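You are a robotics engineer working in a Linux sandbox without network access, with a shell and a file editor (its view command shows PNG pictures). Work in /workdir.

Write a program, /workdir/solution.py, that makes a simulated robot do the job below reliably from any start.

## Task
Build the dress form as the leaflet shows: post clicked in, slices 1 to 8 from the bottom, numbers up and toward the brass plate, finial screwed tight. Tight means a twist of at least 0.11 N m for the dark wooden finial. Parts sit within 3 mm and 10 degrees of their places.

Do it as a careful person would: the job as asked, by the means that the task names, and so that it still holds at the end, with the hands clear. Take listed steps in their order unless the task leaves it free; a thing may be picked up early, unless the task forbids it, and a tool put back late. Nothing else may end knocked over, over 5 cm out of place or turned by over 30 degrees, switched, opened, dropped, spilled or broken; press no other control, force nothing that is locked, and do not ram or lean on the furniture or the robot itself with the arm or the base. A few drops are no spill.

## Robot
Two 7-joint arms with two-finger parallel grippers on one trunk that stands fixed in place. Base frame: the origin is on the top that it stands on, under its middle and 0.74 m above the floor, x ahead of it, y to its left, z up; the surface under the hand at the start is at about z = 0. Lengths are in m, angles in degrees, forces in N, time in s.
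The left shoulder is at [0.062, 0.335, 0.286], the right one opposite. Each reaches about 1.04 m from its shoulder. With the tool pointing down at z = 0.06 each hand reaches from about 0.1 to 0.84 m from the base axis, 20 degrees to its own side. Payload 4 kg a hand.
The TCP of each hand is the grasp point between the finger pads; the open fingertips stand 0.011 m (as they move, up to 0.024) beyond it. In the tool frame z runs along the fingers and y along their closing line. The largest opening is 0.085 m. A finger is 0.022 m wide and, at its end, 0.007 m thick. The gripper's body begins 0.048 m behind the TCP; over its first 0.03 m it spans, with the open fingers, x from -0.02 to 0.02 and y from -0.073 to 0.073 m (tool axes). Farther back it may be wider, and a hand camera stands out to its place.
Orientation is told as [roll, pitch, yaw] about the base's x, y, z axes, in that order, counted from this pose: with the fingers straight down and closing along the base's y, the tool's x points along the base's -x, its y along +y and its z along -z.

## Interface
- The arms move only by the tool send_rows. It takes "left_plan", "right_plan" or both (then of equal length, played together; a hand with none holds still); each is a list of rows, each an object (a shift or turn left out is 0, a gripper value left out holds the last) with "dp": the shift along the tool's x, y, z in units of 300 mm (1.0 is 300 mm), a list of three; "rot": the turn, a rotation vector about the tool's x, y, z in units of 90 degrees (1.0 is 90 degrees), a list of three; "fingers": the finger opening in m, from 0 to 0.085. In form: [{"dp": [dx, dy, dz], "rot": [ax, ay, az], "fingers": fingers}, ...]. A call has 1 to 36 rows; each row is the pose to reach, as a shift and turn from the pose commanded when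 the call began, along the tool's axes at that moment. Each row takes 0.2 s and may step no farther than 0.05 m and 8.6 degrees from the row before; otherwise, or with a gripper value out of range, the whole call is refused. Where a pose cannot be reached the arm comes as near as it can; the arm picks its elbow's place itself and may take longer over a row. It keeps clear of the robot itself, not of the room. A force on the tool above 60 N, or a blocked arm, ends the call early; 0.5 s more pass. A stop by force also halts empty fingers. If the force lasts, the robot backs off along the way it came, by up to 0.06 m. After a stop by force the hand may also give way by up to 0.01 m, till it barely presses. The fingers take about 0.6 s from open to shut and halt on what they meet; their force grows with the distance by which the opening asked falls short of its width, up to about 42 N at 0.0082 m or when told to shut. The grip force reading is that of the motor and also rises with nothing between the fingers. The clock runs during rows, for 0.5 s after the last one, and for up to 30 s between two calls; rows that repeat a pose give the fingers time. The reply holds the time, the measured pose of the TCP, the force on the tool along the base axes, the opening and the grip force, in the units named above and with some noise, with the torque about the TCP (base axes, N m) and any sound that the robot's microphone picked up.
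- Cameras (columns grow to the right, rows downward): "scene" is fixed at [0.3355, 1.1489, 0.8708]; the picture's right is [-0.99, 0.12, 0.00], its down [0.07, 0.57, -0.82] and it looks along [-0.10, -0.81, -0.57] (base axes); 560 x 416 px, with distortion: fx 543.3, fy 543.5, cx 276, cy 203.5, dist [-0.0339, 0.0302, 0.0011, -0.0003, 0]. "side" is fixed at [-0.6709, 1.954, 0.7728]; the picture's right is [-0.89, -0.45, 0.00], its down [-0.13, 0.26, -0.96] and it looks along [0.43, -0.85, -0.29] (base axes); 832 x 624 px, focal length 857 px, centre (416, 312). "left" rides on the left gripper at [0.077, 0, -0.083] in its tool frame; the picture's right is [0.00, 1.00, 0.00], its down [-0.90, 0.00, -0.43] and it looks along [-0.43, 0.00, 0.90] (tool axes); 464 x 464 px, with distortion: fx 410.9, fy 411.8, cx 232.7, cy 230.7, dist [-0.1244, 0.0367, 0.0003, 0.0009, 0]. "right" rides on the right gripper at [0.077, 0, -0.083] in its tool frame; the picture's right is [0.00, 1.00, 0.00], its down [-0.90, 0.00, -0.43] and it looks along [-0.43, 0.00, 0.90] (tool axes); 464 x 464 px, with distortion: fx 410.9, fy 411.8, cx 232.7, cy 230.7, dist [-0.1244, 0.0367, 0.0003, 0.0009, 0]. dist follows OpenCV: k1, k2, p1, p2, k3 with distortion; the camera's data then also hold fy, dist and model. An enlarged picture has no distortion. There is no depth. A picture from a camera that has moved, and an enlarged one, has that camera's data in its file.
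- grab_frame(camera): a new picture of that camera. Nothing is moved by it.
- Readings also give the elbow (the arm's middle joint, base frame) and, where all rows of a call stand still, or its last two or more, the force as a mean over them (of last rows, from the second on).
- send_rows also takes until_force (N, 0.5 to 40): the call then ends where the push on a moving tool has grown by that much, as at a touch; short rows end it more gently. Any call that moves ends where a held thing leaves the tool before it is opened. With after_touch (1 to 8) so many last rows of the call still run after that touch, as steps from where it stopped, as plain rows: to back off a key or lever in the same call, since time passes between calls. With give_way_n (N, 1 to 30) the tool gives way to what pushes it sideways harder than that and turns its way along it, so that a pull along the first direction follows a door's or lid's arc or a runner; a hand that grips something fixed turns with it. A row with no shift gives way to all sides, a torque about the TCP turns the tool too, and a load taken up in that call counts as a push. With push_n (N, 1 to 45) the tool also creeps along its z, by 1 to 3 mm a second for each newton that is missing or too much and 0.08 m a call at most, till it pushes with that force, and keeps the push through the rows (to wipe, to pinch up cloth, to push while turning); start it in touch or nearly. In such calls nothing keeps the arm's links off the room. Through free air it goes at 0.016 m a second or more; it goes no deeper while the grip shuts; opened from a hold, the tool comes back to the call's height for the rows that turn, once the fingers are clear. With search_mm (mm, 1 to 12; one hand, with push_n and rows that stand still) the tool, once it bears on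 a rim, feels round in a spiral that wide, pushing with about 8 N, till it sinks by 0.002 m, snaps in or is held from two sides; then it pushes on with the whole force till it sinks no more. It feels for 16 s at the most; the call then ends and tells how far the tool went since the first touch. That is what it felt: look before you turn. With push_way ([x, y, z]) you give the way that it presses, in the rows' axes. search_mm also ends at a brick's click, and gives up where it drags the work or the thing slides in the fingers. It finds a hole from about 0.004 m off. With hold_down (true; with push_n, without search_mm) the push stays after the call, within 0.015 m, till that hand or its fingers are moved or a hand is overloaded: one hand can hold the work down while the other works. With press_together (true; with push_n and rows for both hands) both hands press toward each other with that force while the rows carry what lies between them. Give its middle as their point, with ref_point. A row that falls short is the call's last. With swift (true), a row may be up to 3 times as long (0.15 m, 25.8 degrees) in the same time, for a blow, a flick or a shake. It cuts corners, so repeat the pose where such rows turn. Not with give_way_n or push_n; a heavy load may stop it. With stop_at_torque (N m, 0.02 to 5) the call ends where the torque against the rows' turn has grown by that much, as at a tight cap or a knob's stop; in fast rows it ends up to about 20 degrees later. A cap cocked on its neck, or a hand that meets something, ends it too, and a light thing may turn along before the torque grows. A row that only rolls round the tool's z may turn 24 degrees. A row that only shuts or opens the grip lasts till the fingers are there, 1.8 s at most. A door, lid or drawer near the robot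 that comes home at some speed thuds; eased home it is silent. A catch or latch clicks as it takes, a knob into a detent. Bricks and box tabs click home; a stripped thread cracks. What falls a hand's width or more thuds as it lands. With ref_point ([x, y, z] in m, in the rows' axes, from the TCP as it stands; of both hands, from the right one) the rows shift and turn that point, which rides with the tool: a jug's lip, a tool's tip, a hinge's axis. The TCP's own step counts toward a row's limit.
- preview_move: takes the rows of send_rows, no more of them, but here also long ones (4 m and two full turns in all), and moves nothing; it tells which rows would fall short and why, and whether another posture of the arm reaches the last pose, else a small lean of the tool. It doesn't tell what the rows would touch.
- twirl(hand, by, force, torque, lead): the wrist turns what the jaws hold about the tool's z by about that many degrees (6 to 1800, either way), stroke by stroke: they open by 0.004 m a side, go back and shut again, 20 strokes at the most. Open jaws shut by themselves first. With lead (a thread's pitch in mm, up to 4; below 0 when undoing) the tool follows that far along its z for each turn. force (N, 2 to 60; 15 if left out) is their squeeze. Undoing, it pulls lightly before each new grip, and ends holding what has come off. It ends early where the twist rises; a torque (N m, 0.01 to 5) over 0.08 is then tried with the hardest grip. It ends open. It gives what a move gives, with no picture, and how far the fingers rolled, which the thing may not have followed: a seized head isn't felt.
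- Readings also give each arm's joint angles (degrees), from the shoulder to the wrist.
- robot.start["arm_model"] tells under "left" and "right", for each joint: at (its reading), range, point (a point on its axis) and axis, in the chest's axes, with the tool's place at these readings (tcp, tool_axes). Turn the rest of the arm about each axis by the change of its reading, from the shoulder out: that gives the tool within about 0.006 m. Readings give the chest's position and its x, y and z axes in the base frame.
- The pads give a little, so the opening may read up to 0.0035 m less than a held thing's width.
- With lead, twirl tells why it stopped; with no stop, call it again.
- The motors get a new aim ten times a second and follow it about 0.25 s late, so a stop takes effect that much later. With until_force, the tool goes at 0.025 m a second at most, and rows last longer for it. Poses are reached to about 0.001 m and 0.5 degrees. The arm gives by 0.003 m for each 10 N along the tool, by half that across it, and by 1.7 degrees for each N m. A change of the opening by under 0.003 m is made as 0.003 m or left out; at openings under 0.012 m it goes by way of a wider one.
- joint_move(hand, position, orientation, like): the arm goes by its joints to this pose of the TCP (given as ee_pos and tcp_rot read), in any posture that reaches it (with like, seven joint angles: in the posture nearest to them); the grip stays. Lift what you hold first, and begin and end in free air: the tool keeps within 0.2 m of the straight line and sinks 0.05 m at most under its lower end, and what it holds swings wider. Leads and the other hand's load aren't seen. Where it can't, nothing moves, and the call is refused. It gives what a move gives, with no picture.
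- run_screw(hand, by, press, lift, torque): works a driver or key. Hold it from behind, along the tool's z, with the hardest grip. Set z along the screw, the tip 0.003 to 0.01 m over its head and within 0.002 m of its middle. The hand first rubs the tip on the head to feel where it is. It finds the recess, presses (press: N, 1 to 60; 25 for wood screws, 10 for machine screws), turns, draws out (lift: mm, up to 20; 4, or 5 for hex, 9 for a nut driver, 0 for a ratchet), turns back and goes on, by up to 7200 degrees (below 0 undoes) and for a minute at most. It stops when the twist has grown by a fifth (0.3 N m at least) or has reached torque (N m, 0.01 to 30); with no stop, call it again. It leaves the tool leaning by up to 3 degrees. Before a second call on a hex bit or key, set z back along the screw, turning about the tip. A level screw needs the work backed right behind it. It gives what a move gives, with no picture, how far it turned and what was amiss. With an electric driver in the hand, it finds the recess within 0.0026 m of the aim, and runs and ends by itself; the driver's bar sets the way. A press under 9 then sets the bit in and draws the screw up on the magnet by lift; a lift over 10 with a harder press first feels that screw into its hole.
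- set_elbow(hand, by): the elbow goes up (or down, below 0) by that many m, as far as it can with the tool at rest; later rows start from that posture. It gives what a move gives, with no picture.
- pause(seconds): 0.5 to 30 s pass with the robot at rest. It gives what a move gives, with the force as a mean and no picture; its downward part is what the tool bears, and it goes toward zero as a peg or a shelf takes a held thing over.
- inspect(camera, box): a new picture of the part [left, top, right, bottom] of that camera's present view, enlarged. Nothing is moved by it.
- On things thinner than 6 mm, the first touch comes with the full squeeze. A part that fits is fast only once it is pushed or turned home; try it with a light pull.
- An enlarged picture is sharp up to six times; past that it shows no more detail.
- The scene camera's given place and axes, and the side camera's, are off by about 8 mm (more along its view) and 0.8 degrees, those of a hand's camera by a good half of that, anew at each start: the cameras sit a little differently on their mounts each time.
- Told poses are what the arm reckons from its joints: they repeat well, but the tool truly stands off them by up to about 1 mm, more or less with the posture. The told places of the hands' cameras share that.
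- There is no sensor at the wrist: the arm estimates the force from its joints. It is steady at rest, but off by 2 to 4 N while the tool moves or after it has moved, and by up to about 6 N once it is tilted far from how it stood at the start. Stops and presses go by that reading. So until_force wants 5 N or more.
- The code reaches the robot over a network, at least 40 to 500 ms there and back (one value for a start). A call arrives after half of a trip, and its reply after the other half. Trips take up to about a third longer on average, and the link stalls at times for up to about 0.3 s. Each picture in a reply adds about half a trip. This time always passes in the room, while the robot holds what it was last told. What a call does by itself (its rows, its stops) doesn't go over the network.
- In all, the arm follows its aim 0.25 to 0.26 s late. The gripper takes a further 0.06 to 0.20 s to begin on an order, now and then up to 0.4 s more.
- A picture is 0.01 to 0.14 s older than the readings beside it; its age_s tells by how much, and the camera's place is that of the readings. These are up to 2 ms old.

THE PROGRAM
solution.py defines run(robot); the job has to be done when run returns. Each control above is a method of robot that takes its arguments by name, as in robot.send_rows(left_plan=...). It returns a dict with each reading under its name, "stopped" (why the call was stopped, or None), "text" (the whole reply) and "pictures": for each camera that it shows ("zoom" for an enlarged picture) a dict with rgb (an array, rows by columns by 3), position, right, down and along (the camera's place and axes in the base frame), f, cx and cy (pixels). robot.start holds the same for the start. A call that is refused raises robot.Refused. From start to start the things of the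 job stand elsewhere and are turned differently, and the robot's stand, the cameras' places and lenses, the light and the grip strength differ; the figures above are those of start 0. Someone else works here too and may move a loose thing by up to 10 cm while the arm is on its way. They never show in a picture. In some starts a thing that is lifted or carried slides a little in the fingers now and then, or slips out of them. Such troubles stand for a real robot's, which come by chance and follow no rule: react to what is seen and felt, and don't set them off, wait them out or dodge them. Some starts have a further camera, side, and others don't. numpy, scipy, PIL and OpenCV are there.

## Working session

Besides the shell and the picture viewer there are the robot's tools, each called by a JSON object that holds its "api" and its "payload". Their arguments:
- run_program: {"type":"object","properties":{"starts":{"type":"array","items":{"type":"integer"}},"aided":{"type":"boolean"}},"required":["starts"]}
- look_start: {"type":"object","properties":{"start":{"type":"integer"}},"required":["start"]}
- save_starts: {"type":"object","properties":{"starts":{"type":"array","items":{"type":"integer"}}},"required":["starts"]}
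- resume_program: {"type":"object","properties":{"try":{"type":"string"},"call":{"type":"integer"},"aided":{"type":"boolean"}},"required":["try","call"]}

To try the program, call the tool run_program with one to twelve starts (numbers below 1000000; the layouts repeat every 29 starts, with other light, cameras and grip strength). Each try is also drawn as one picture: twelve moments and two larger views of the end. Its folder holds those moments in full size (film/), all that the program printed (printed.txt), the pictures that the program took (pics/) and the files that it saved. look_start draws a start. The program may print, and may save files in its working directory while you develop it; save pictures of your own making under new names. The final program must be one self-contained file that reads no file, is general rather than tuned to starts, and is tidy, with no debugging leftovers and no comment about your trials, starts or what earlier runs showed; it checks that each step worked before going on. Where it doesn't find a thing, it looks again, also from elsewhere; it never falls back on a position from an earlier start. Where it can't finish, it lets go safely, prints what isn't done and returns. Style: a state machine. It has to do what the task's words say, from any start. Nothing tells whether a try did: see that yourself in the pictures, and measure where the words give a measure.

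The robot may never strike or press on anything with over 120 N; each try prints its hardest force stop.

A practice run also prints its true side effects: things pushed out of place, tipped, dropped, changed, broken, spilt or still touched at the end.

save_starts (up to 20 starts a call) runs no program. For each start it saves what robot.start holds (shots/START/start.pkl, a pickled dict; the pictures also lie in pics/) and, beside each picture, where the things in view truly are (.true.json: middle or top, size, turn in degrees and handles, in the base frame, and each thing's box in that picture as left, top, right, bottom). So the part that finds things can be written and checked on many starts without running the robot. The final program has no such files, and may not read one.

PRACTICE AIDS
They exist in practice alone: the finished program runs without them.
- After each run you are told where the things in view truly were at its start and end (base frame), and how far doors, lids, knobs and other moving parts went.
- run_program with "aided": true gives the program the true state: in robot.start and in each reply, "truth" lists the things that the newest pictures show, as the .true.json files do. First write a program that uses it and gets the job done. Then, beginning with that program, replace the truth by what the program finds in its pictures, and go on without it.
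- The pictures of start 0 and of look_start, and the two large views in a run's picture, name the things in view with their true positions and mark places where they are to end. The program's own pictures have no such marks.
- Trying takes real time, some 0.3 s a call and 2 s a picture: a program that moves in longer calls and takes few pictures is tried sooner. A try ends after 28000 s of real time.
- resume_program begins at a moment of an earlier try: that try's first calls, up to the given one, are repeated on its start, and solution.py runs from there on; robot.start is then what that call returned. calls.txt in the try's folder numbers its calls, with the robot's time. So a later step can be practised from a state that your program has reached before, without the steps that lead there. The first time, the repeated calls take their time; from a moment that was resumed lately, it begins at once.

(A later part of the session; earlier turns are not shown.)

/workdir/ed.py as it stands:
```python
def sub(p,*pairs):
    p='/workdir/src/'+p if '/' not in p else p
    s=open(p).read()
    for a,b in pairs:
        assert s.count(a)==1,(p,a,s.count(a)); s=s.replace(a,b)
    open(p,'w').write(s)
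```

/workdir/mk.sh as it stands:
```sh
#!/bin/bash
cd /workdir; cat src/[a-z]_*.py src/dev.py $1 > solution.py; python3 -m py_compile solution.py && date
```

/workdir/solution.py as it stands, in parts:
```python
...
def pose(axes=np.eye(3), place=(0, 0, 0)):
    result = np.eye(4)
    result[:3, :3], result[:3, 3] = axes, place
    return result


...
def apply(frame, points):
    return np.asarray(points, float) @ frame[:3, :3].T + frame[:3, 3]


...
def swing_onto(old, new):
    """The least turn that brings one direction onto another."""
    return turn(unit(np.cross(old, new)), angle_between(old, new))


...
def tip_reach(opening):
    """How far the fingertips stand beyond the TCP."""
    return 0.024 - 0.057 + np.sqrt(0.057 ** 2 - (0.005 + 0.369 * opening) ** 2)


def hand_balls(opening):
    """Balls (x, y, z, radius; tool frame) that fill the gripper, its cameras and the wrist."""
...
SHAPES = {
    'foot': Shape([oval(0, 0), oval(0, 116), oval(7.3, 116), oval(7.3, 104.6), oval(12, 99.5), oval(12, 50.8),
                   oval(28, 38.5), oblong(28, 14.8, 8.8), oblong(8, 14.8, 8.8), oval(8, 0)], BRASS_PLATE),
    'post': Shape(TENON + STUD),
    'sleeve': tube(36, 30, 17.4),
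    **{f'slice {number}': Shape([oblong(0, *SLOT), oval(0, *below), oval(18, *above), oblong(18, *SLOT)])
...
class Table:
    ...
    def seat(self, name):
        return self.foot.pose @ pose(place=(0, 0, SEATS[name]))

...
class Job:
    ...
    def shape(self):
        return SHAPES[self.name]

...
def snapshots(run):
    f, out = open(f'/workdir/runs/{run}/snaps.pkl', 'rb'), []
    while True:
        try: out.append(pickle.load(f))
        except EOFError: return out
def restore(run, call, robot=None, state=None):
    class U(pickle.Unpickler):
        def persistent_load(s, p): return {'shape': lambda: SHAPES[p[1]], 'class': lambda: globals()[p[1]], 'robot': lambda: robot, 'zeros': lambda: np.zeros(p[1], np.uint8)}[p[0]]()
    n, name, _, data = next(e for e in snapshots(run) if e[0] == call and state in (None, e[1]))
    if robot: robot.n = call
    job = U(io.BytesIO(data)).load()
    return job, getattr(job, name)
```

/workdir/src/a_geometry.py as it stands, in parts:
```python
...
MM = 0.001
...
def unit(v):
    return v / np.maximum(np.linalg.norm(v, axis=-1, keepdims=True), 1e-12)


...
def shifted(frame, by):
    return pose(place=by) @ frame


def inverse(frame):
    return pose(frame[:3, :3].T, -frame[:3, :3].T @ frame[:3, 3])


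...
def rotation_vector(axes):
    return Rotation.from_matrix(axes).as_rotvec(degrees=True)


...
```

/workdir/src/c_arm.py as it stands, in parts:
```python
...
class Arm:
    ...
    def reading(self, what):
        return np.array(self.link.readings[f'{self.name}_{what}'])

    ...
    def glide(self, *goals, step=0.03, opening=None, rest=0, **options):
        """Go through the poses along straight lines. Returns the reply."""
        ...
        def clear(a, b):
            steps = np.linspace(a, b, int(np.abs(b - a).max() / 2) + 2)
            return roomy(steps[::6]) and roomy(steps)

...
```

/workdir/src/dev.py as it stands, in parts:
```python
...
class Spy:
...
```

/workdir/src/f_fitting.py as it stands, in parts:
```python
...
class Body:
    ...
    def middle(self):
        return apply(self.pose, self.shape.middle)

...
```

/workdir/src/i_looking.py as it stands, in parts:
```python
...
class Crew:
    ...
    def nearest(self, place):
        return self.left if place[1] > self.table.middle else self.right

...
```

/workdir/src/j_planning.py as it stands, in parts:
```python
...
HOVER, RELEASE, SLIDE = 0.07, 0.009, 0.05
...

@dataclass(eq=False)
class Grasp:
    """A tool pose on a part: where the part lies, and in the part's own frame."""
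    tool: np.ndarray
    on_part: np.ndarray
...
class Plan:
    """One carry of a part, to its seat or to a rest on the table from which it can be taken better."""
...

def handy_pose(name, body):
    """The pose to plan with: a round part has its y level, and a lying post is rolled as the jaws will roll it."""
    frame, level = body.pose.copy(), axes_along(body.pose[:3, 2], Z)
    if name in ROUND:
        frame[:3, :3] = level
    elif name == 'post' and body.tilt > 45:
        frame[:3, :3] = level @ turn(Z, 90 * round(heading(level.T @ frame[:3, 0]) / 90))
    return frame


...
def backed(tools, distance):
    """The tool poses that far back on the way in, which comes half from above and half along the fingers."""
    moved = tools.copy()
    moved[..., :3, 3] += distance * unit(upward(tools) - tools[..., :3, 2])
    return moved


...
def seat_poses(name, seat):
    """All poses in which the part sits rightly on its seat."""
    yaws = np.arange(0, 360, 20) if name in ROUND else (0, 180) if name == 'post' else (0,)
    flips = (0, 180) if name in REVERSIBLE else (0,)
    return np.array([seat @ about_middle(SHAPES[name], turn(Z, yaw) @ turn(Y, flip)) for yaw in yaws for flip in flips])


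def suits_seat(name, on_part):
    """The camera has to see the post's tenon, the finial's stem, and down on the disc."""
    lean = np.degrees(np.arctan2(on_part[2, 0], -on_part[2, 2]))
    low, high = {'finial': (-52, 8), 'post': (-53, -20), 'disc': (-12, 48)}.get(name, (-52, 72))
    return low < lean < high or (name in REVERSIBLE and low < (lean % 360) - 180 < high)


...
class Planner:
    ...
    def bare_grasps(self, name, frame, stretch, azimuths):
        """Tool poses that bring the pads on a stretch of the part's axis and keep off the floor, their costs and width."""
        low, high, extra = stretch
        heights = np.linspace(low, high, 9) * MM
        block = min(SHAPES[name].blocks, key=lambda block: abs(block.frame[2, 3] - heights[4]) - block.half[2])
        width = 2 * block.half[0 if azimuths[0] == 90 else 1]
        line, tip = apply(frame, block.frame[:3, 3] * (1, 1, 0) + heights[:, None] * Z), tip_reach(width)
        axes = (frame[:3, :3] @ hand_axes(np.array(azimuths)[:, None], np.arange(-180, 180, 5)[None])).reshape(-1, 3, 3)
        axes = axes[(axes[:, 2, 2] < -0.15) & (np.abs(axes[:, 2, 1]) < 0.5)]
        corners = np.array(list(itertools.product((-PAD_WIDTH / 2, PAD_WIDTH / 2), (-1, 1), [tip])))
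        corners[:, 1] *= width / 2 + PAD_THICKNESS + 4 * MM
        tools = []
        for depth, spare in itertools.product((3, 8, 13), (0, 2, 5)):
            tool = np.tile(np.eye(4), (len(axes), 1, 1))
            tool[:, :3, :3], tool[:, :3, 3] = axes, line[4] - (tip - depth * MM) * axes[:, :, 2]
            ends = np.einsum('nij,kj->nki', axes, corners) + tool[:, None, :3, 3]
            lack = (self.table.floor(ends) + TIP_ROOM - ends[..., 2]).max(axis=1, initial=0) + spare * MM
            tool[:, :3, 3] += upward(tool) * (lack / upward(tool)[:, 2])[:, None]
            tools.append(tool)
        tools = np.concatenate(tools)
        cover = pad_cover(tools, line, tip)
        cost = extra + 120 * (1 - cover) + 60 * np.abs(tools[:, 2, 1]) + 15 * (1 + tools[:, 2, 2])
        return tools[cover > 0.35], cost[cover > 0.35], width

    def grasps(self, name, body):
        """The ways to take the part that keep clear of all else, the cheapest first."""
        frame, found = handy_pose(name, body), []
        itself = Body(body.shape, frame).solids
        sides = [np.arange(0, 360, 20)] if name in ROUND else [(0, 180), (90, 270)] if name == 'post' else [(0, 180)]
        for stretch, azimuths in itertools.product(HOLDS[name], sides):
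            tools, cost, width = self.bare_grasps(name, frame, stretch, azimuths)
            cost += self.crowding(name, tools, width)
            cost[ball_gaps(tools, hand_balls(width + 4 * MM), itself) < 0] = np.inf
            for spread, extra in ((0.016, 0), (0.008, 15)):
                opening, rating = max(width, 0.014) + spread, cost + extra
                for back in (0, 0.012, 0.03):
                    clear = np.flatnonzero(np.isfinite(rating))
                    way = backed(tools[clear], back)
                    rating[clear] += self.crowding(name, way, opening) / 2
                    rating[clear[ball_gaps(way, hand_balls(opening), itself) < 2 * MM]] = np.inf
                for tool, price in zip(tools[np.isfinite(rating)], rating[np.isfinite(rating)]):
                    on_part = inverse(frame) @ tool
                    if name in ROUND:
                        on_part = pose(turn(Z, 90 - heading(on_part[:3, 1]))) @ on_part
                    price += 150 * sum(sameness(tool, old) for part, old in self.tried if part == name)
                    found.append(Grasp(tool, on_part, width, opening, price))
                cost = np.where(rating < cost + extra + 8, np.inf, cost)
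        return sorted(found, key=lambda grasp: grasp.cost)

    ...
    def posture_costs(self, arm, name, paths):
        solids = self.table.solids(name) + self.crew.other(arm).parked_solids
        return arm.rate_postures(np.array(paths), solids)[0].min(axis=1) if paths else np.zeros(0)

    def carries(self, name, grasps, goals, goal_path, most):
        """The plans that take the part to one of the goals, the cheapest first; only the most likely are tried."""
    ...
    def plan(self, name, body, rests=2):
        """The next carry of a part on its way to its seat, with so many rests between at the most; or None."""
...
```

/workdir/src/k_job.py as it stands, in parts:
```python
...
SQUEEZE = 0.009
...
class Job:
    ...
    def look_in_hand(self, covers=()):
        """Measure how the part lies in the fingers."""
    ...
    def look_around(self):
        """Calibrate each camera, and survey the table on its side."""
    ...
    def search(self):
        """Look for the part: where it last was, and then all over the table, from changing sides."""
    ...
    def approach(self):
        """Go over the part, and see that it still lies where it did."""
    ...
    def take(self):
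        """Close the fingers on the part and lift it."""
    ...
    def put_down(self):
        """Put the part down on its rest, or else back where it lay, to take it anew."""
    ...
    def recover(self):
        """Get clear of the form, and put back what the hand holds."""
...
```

```bash
cd /workdir && cat > x_sq.py <<'E'

def run(robot):
    global SQUEEZE
    robot = Spy(robot); job = Job(robot); job.look_around(); t = job.table
    Job.holding = property(lambda s: s.on_part is not None and s.arm.opening > s.squeezed_to + 1.5 * MM)
    lean = lambda g: round(np.degrees(np.arctan2(g.on_part[2, 0], -g.on_part[2, 2])))
    for name, le, sq in [(n, l, s) for n, l in (('slice 8', -45), ('slice 7', -40), ('slice 3', -25), ('slice 7', -25)) for s in (2, 4, 6, 9)]:
        job.name, SQUEEZE = name, sq * MM
        try:
            if name not in t.loose: job.search()
            job.planner.tried.clear(); b = t.loose[name]; job.last_seen = b.middle[:2]
            arm = job.arm = job.crew.nearest(b.middle)
            gs = [g for g in job.planner.grasps(name, b) if abs(lean(g)) == abs(le)]
            c = job.planner.posture_costs(arm, name, [[backed(g.tool, HOVER), g.tool] for g in gs]) + [g.cost for g in gs]
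            job.plan = Plan(arm, gs[int(np.argmin(c))], None, 0)
            job.approach(); job.take(); w0 = job.width
            arm.glide(shifted(arm.aim, 0.04 * Z), arm.aim, shifted(arm.aim, 0.04 * Z), arm.aim, rest=10)
            job.look_in_hand(); d = inverse(job.on_part) @ job.plan.grasp.on_part
            print(name, lean(job.plan.grasp), 'tilt', round(b.tilt), 'sq', sq, 'w', w0, arm.opening, 'F', arm.reading('grasp_force'), np.round((job.on_part - job.plan.grasp.on_part)[:3, 3] * 1000, 1), np.round(rotation_vector(d[:3, :3]), 1))
            job.put_down()
        except (Trouble, ValueError) as e:
            print(name, le, sq, e)
            with suppress(Trouble):
                if job.recover() == job.put_down: job.put_down()
E
./mk.sh x_sq.py
```

```text
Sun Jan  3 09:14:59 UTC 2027
```

{"api": "run_program", "payload": {"starts": [163]}}

```text
start 163: the program ran to its end; ended at 619 s after 393 calls; force stops 0; side effects: none; picture: runs/023_start163/film.png
truly, at the start (base frame, m): dress form foot middle [0.29, -0.229, 0.014], turned -74.0 degrees; long dark sleeve middle [0.458, 0.106, 0.026], turned -140.0 degrees; dress form slice middle [0.232, -0.522, 0.017], turned -99.0 degrees; dress form slice middle [0.361, 0.058, 0.017], turned 90.0 degrees; dress form slice middle [0.216, -0.05, 0.015], turned 91.0 degrees; dress form slice middle [0.336, -0.358, 0.017], turned -90.0 degrees; dress form slice middle [0.218, 0.055, 0.015], turned -80.0 degrees; dress form slice middle [0.38, -0.456, 0.017], turned 3.0 degrees; dress form slice middle [0.359, -0.068, 0.017], turned -86.0 degrees; dress form slice middle [0.214, -0.427, 0.015], turned 166.0 degrees; short pale neck middle [0.434, -0.329, 0.017], turned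 79.0 degrees; brass neck disc middle [0.495, -0.539, 0.01], turned 114.0 degrees; flat metal post middle [0.492, -0.106, 0.015], turned -46.0 degrees; dark wooden finial middle [0.484, -0.373, 0.022], turned -159.0 degrees; finial board middle [0.358, -0.455, 0.009], turned -90.0 degrees; dress form leaflet middle [0.625, -0.213, 0.133], turned -90.0 degrees
truly, at the end (base frame, m): dress form foot middle [0.29, -0.229, 0.014], turned -74.0 degrees; long dark sleeve middle [0.457, 0.106, 0.026], turned -140.0 degrees; dress form slice middle [0.232, -0.522, 0.017], turned -99.0 degrees; dress form slice middle [0.36, 0.058, 0.017], turned 90.0 degrees; dress form slice middle [0.214, -0.049, 0.014], turned 92.0 degrees; dress form slice middle [0.337, -0.358, 0.017], turned -90.0 degrees; dress form slice middle [0.217, 0.056, 0.014], turned -80.0 degrees; dress form slice middle [0.38, -0.456, 0.017], turned 3.0 degrees; dress form slice middle [0.347, -0.072, 0.017], turned -85.0 degrees; dress form slice middle [0.213, -0.426, 0.015], turned 166.0 degrees; short pale neck middle [0.434, -0.329, 0.017], turned 79.0 degrees; brass neck disc middle [0.495, -0.539, 0.01], turned 114.0 degrees; flat metal post middle [0.491, -0.106, 0.015], turned -80.0 degrees; dark wooden finial middle [0.484, -0.373, 0.022], turned -159.0 degrees; post board middle [0.357, -0.005, 0.016], turned -90.0 degrees; dress form leaflet middle [0.625, -0.213, 0.133], turned -90.0 degrees
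slice 8 -45 tilt 8 sq 2 w 0.0436 0.0436 F 47.6 [ 1.5 -0.4 -1. ] [ 1.   1.9 -1.3]
slice 8 -45 tilt 8 sq 4 w 0.0439 0.0439 F 48.6 [ 2.4  0.  -0.3] [-0.   2.1 -0.8]
slice 8 -45 tilt 8 sq 6 w 0.0436 0.0436 F 42.9 [ 1.9  0.2 -1. ] [-0.5  2.1  0.5]
slice 8 -45 tilt 8 sq 9 w 0.0436 0.0436 F 49.4 [ 1.9  0.4 -0.8] [-0.1  2.1 -0.8]
slice 7 40 tilt 0 sq 2 w 0.0524 0.0508 F 22.5 [1.4 3.1 1.5] [3.5 0.2 5.5]
slice 7 40 tilt 0 sq 4 w 0.0524 0.0504 F 29.2 [-1.2  4.2  2.1] [ 6.6 -0.8  4.1]
slice 7 40 tilt 0 sq 6 w 0.0524 0.0468 F 20.2 [-4.   6.7  8.5] [ 8.3 -1.8  7.5]
slice 7 40 tilt 0 sq 9 w 0.052 0.0497 F 42.4 [-1.9  5.4  3.6] [ 8.7 -0.9  5.3]
slice 3 -25 tilt 13 sq 2 w 0.0488 0.0488 F 18.5 [ 0.1  0.5 -1. ] [-0.8  1.3 -0.2]
slice 3 -25 tilt 13 sq 4 w 0.0491 0.0491 F 29.5 [ 0.6  0.5 -0.7] [-0.7  0.9 -0.3]
slice 3 -25 tilt 12 sq 6 w 0.0491 0.0491 F 47.7 [ 0.6  0.2 -0.6] [-0.8  0.9 -0.2]
slice 3 -25 tilt 12 sq 9 w 0.0491 0.0491 F 44.6 [ 0.6  0.2 -1.1] [-0.3  1.2 -0.1]
slice 7 -25 tilt 0 sq 2 w 0.052 0.0497 F 19.3 [-0.9  4.5  3.2] [ 7.  -0.5 -3. ]
slice 7 -25 tilt 0 sq 4 w 0.0512 0.0504 F 28.3 [0.1 3.1 2.6] [ 5.  -0.  -2.1]
slice 7 -25 tilt 0 sq 6 w 0.0516 0.0504 F 42.9 [-0.8  2.6  2.4] [ 4.6  0.1 -1.6]
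slice 7 -25 tilt 0 sq 9 w 0.0512 0.0508 F 45.6 [-0.6  2.5  1.8] [ 4.2  0.1 -1.3]
```

```bash
cd /workdir && export OMP_NUM_THREADS=1 OPENBLAS_NUM_THREADS=1 && python3 - <<'E'
from ed import sub
sub('j_planning.py',
("""        block = min(SHAPES[name].blocks, key=lambda block: abs(block.frame[2, 3] - heights[4]) - block.half[2])
        width = 2 * block.half[0 if azimuths[0] == 90 else 1]
        line, tip = apply(frame, block.frame[:3, 3] * (1, 1, 0) + heights[:, None] * Z), tip_reach(width)
""","""        block = min(shape.blocks, key=lambda block: abs(block.frame[2, 3] - heights[4]) - block.half[2])
        width = 2 * block.half[0 if azimuths[0] == 90 else 1]
        frame = frame @ (slanting_axis(shape) if shape.taper else pose(place=block.frame[:3, 3] * (1, 1, 0)))
        line, tip = apply(frame, heights[:, None] * Z), tip_reach(width)
"""),
("""        low, high, extra = stretch
""","""        shape, (low, high, extra) = SHAPES[name], stretch
"""),
("""        return tools[cover > 0.35]""","""        leans = np.degrees(np.arccos(np.clip(-tools[:, :3, 2] @ frame[:3, 2], -1, 1)))
        cost += SLIPPERY.get(name, 0) * np.maximum(leans - 20, 0) * (frame[2, 2] > 0.5)
        return tools[cover > 0.35]"""),
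("hand_balls(width + 4 * MM), itself)","hand_balls(width + 4 * MM + body.shape.taper / 2), itself)"),
("""

@dataclass(eq=False)
class Grasp""","""
# What each degree of lean costs on the slices that taper so much that a pad's corner may squeeze them out.
SLIPPERY = {'slice 7': 2, 'slice 8': 6}


@dataclass(eq=False)
class Grasp"""),
("""def handy_pose(""","""def slanting_axis(shape):
    \"\"\"The frame whose z runs midway between a tapering slice's sides, so that both pads meet the same slope.\"\"\"
    below, above = shape.rings[1:3].mean(axis=1)
    return pose(swing_onto(Z, above - below), below)


def handy_pose("""))
E
./mk.sh; cat > t34.py <<'E'
import sys; sys.path.insert(0,'/workdir')
import os; os.chdir('/tmp')
from solution import *
print({n:s.taper for n,s in SHAPES.items()})
for run in ('019_start163','019_start158'):
  for name in ('slice 2','slice 3','slice 6','slice 7','slice 8'):
    call=[e[0] for e in snapshots(run) if e[1]=='approach' and e[2]==name][-1 if name<'slice 7' else 0]
    job,st=restore(run,call,state='approach'); t=job.table; P=job.planner; P.tried=[]
    gs=P.grasps(name,t.loose[name]); goals=seat_poses(name,t.seat(name))
    lean=lambda g: round(np.degrees(np.arctan2(g.on_part[2,0],-g.on_part[2,2])))
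    plans=P.carries(name,[g for g in gs if suits_seat(name,g.on_part)],goals,P.seat_path,150); b={}
    for p in plans: b.setdefault(lean(p.grasp),round(p.cost))
    print(run,name,sorted(b.items(),key=lambda e:e[1])[:7],plans[0].grasp.on_part[:3,3]*1000,plans[0].grasp.on_part[:3,1],'was',round(job.plan.cost))
E
python3 t34.py
```

```text
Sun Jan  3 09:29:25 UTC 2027
{'foot': np.float64(0.0), 'post': np.float64(0.0), 'sleeve': np.float64(0.0), 'slice 1': 0.0, 'slice 2': np.float64(0.0059999999999999915), 'slice 3': np.float64(0.009000000000000001), 'slice 4': 0.0, 'slice 5': 0.0, 'slice 6': np.float64(0.0020000000000000018), 'slice 7': np.float64(0.010000000000000002), 'slice 8': np.float64(0.009999999999999995), 'neck': np.float64(0.0), 'disc': np.float64(0.0), 'finial': np.float64(0.0), 'holder': np.float64(0.0)}
019_start163 slice 2 [(-40, 53), (-35, 88), (55, 163), (50, 164)] [-2.9033  1.     21.9892] [0. 1. 0.] was 53
019_start163 slice 3 [(-40, 54), (-45, 54), (-50, 55), (50, 64), (-35, 93), (55, 96), (45, 110)] [-3.6082 -0.382  24.8766] [-0.      0.9985  0.0555] was 31
019_start163 slice 6 [(-30, 80), (30, 96), (-25, 102), (-40, 103), (25, 113), (40, 119)] [ 4.9478 -2.6302 24.6568] [-0.     -0.9985  0.0555] was 82
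019_start163 slice 7 [(15, 80), (-15, 80), (20, 81), (-20, 81), (-25, 91), (25, 91), (10, 92)] [-1.3617  1.6727 28.0365] [-0.     -0.9864  0.1644] was 25
019_start163 slice 8 [(-30, 141), (25, 142), (-25, 144), (30, 152), (-35, 153), (-40, 164), (35, 164)] [-4.6192  0.     24.0598] [-0.  1. -0.] was 29
019_start158 slice 2 [(-40, 27), (-45, 41), (-35, 66), (-50, 71)] [-2.9033  1.     21.9892] [-0.  1.  0.] was 27
019_start158 slice 3 [(-40, 41), (-45, 126), (45, 161), (50, 165)] [-3.6082 -0.382  24.8766] [0.     0.9985 0.0555] was 25
019_start158 slice 6 [(-40, 41), (-35, 45), (-45, 56), (-30, 57), (30, 65), (35, 68), (-25, 73)] [-3.1468 -2.6423 24.4385] [-0.      0.9985 -0.0555] was 25
019_start158 slice 7 [(-15, 80), (-20, 81), (15, 84), (20, 89), (-25, 91), (-10, 92), (10, 92)] [-1.3617  1.6727 28.0365] [-0.      0.9864 -0.1644] was 29
019_start158 slice 8 [(0, 20), (-5, 27), (5, 27), (-10, 32), (10, 32), (-15, 37), (-20, 40)] [ 0.      0.     20.8964] [-0.  1.  0.] was 20
```

```bash
cd /workdir && python3 - <<'E'
from ed import sub
sub('j_planning.py',("if shape.taper else pose(place","if name in SLIPPERY else pose(place"))
s=open('x_sq.py').read()
s=s.replace("[(n, l, s) for n, l in (('slice 8', -45), ('slice 7', -40), ('slice 3', -25), ('slice 7', -25)) for s in (2, 4, 6, 9)]","[('slice 7', l, s) for s in (1, 0.7, 0.4, 0) for l in (15, 25, 35)]")
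s=s.replace("job.name, SQUEEZE = name, sq * MM","job.name = name; SH[0] = sq")
s="""
SH = [1]
def slanting_axis(shape):
    below, above = shape.rings[1:3].mean(axis=1)
    return pose(swing_onto(Z, (above - below) * (1, SH[0], 1)), below)
"""+s
open('x_sq.py','w').write(s)
E
./mk.sh x_sq.py
```

```text
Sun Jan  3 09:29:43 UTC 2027
```

{"api": "run_program", "payload": {"starts": [160,163]}}

```text
start 160: the program ran to its end; ended at 450 s after 278 calls; force stops 0; side effects: none; picture: runs/024_start160/film.png
truly, at the start (base frame, m): dress form foot middle [0.34, -0.127, 0.014], turned 73.0 degrees; long dark sleeve middle [0.515, 0.183, 0.015], turned -90.0 degrees; dress form slice middle [0.232, -0.411, 0.017], turned 139.0 degrees; dress form slice middle [0.356, 0.164, 0.017], turned 91.0 degrees; dress form slice middle [0.235, 0.061, 0.017], turned 88.0 degrees; dress form slice middle [0.361, -0.292, 0.017], turned -100.0 degrees; dress form slice middle [0.261, 0.162, 0.017], turned -95.0 degrees; dress form slice middle [0.365, -0.401, 0.017], turned 128.0 degrees; dress form slice middle [0.357, 0.039, 0.017], turned -85.0 degrees; dress form slice middle [0.268, -0.271, 0.017], turned 104.0 degrees; short pale neck middle [0.494, -0.241, 0.015], turned 46.0 degrees; brass neck disc middle [0.382, -0.496, 0.009], turned -85.0 degrees; flat metal post middle [0.458, 0.106, 0.015], turned 178.0 degrees; dark wooden finial middle [0.424, -0.247, 0.022], turned -107.0 degrees; dress form leaflet middle [0.624, -0.118, 0.133], turned -89.0 degrees; finial board middle [0.358, -0.355, 0.009], turned -90.0 degrees
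truly, at the end (base frame, m): dress form foot middle [0.34, -0.127, 0.014], turned 73.0 degrees; long dark sleeve middle [0.515, 0.183, 0.015], turned -90.0 degrees; dress form slice middle [0.232, -0.411, 0.017], turned 139.0 degrees; dress form slice middle [0.355, 0.165, 0.017], turned 91.0 degrees; dress form slice middle [0.235, 0.062, 0.017], turned 88.0 degrees; dress form slice middle [0.361, -0.292, 0.017], turned -100.0 degrees; dress form slice middle [0.26, 0.163, 0.017], turned -95.0 degrees; dress form slice middle [0.365, -0.401, 0.017], turned 128.0 degrees; dress form slice middle [0.337, 0.041, 0.017], turned -83.0 degrees; dress form slice middle [0.268, -0.271, 0.017], turned 104.0 degrees; short pale neck middle [0.494, -0.241, 0.015], turned 46.0 degrees; brass neck disc middle [0.382, -0.496, 0.009], turned -85.0 degrees; flat metal post middle [0.458, 0.106, 0.015], turned -170.0 degrees; dark wooden finial middle [0.424, -0.247, 0.022], turned -107.0 degrees; post board middle [0.353, 0.102, 0.016], turned -89.0 degrees; dress form leaflet middle [0.624, -0.118, 0.133], turned -89.0 degrees
slice 7 15 tilt 0 sq 1 w 0.048 0.048 F 41.0 [-0.4  2.6  0. ] [-0.9  3.1 -0.3]
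slice 7 25 tilt 0 sq 1 w 0.0492 0.0492 F 41.1 [ 0.1  1.4 -2.4] [0.3 0.5 0. ]
slice 7 35 1 it slipped out of the fingers
slice 7 15 tilt 0 sq 0.7 w 0.0488 0.048 F 36.9 [-0.3  4.7  1.5] [-4.6  2.8 -1.1]
slice 7 25 tilt 0 sq 0.7 w 0.05 0.05 F 37.9 [ 0.3  1.7 -1.8] [-0.1  0.7  0. ]
slice 7 -35 tilt 0 sq 0.7 w 0.0508 0.0508 F 40.2 [-1.6 -0.1 -1.3] [-0.2  0.1 -0.3]
slice 7 15 tilt 0 sq 0.4 w 0.05 0.05 F 35.9 [0.2 2.2 0.1] [-1.2  2.8 -0.3]
slice 7 -25 tilt 0 sq 0.4 w 0.0508 0.0508 F 40.1 [-0.3  0.3 -0.1] [ 0.2  0.1 -0.3]
slice 7 -35 tilt 0 sq 0.4 w 0.0512 0.0512 F 39.6 [-1.3  0.3 -0.3] [ 0.2 -0.  -0.2]
slice 7 -15 tilt 0 sq 0 w 0.052 0.052 F 41.7 [-0.4 -0.3 -0.2] [-0.3  0.1  0.1]
slice 7 -25 tilt 0 sq 0 w 0.0524 0.0508 F 39.8 [-0.7  2.1  2.2] [ 4.6 -0.4 -1.9]
slice 7 -35 tilt 0 sq 0 w 0.0516 0.0512 F 39.7 [-0.   2.1  1.7] [ 4.2 -0.1 -2.1]

start 163: the program ran to its end; ended at 480 s after 280 calls; force stops 0; side effects: none; picture: runs/024_start163/film.png
truly, at the start (base frame, m): dress form foot middle [0.29, -0.229, 0.014], turned -74.0 degrees; long dark sleeve middle [0.458, 0.106, 0.026], turned -140.0 degrees; dress form slice middle [0.232, -0.522, 0.017], turned -99.0 degrees; dress form slice middle [0.361, 0.058, 0.017], turned 90.0 degrees; dress form slice middle [0.216, -0.05, 0.015], turned 91.0 degrees; dress form slice middle [0.336, -0.358, 0.017], turned -90.0 degrees; dress form slice middle [0.218, 0.055, 0.015], turned -80.0 degrees; dress form slice middle [0.38, -0.456, 0.017], turned 3.0 degrees; dress form slice middle [0.359, -0.068, 0.017], turned -86.0 degrees; dress form slice middle [0.214, -0.427, 0.015], turned 166.0 degrees; short pale neck middle [0.434, -0.329, 0.017], turned 79.0 degrees; brass neck disc middle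 [0.495, -0.539, 0.01], turned 114.0 degrees; flat metal post middle [0.492, -0.106, 0.015], turned -46.0 degrees; dark wooden finial middle [0.484, -0.373, 0.022], turned -159.0 degrees; finial board middle [0.358, -0.455, 0.009], turned -90.0 degrees; dress form leaflet middle [0.625, -0.213, 0.133], turned -90.0 degrees
truly, at the end (base frame, m): dress form foot middle [0.29, -0.229, 0.014], turned -74.0 degrees; long dark sleeve middle [0.458, 0.106, 0.026], turned -140.0 degrees; dress form slice middle [0.232, -0.522, 0.017], turned -99.0 degrees; dress form slice middle [0.361, 0.058, 0.017], turned 90.0 degrees; dress form slice middle [0.216, -0.05, 0.014], turned 91.0 degrees; dress form slice middle [0.336, -0.358, 0.017], turned -90.0 degrees; dress form slice middle [0.218, 0.055, 0.014], turned -80.0 degrees; dress form slice middle [0.38, -0.456, 0.017], turned 3.0 degrees; dress form slice middle [0.339, -0.07, 0.017], turned -84.0 degrees; dress form slice middle [0.214, -0.427, 0.015], turned 166.0 degrees; short pale neck middle [0.434, -0.329, 0.017], turned 79.0 degrees; brass neck disc middle [0.495, -0.539, 0.01], turned 114.0 degrees; flat metal post middle [0.492, -0.106, 0.015], turned -37.0 degrees; dark wooden finial middle [0.484, -0.373, 0.022], turned -159.0 degrees; post board middle [0.358, -0.005, 0.016], turned -90.0 degrees; dress form leaflet middle [0.625, -0.213, 0.133], turned -90.0 degrees
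slice 7 -15 tilt 0 sq 1 w 0.0488 0.0488 F 48.0 [ 0.7  1.3 -1.3] [-0.2  0.3  0.9]
slice 7 -25 tilt 0 sq 1 w 0.0488 0.0484 F 46.2 [-0.6  1.6 -0. ] [ 1.3  0.2 -0.4]
slice 7 -35 tilt 0 sq 1 w 0.0491 0.0484 F 43.7 [-1.1  2.3  0.5] [-1.4 -0.  -0. ]
slice 7 15 tilt 0 sq 0.7 w 0.0488 0.0488 F 48.0 [0.2 2.4 0.5] [-1.3  2.8 -0.3]
slice 7 25 tilt 0 sq 0.7 w 0.0497 0.048 F 43.7 [1.2 3.8 0.6] [-4.   0.5 -1.4]
slice 7 -35 tilt 0 sq 0.7 w 0.0501 0.0491 F 39.0 [-0.2  2.9  0.7] [-3.5 -0.1  0.6]
slice 7 -15 tilt 0 sq 0.4 w 0.0501 0.0501 F 42.2 [-1.2  1.5  0.3] [ 2.2  0.1 -0.6]
slice 7 -25 tilt 0 sq 0.4 w 0.0508 0.0508 F 42.8 [-1.4  0.9 -0.6] [-0.1  0.3 -0.3]
slice 7 -35 tilt 0 sq 0.4 w 0.0508 0.0491 F 48.0 [-0.7  4.9  2.2] [-6.4  0.1  2.6]
slice 7 -15 tilt 0 sq 0 w 0.0516 0.0504 F 41.1 [-0.1  3.   1.9] [ 4.8 -0.2 -0.8]
slice 7 -25 tilt 0 sq 0 w 0.0516 0.0508 F 44.7 [-0.7  3.   2.2] [ 4.5  0.2 -1.4]
slice 7 -35 tilt 0 sq 0 w 0.0516 0.0497 F 47.6 [0.4 5.8 4.6] [ 9.7  0.8 -3.7]
```

```bash
cd /workdir && export OMP_NUM_THREADS=1 OPENBLAS_NUM_THREADS=1 && python3 - <<'E'
from ed import sub
sub('j_planning.py',("""The frame whose z runs midway between a tapering slice's sides, so that both pads meet the same slope.""","""A frame for gripping a tapering slice, rolled so that the slopes which the two pads meet are more alike."""),
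("swing_onto(Z, above - below), below)","swing_onto(Z, Z + unit(above - below)), below)"),
("{'slice 7': 2,","{'slice 7': 3,"))
E
./mk.sh; python3 world.py 12 | tail -5
```

```text
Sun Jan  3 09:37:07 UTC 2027
The dress form is built.
12 t 638 cpu 53 built 13 {}
```

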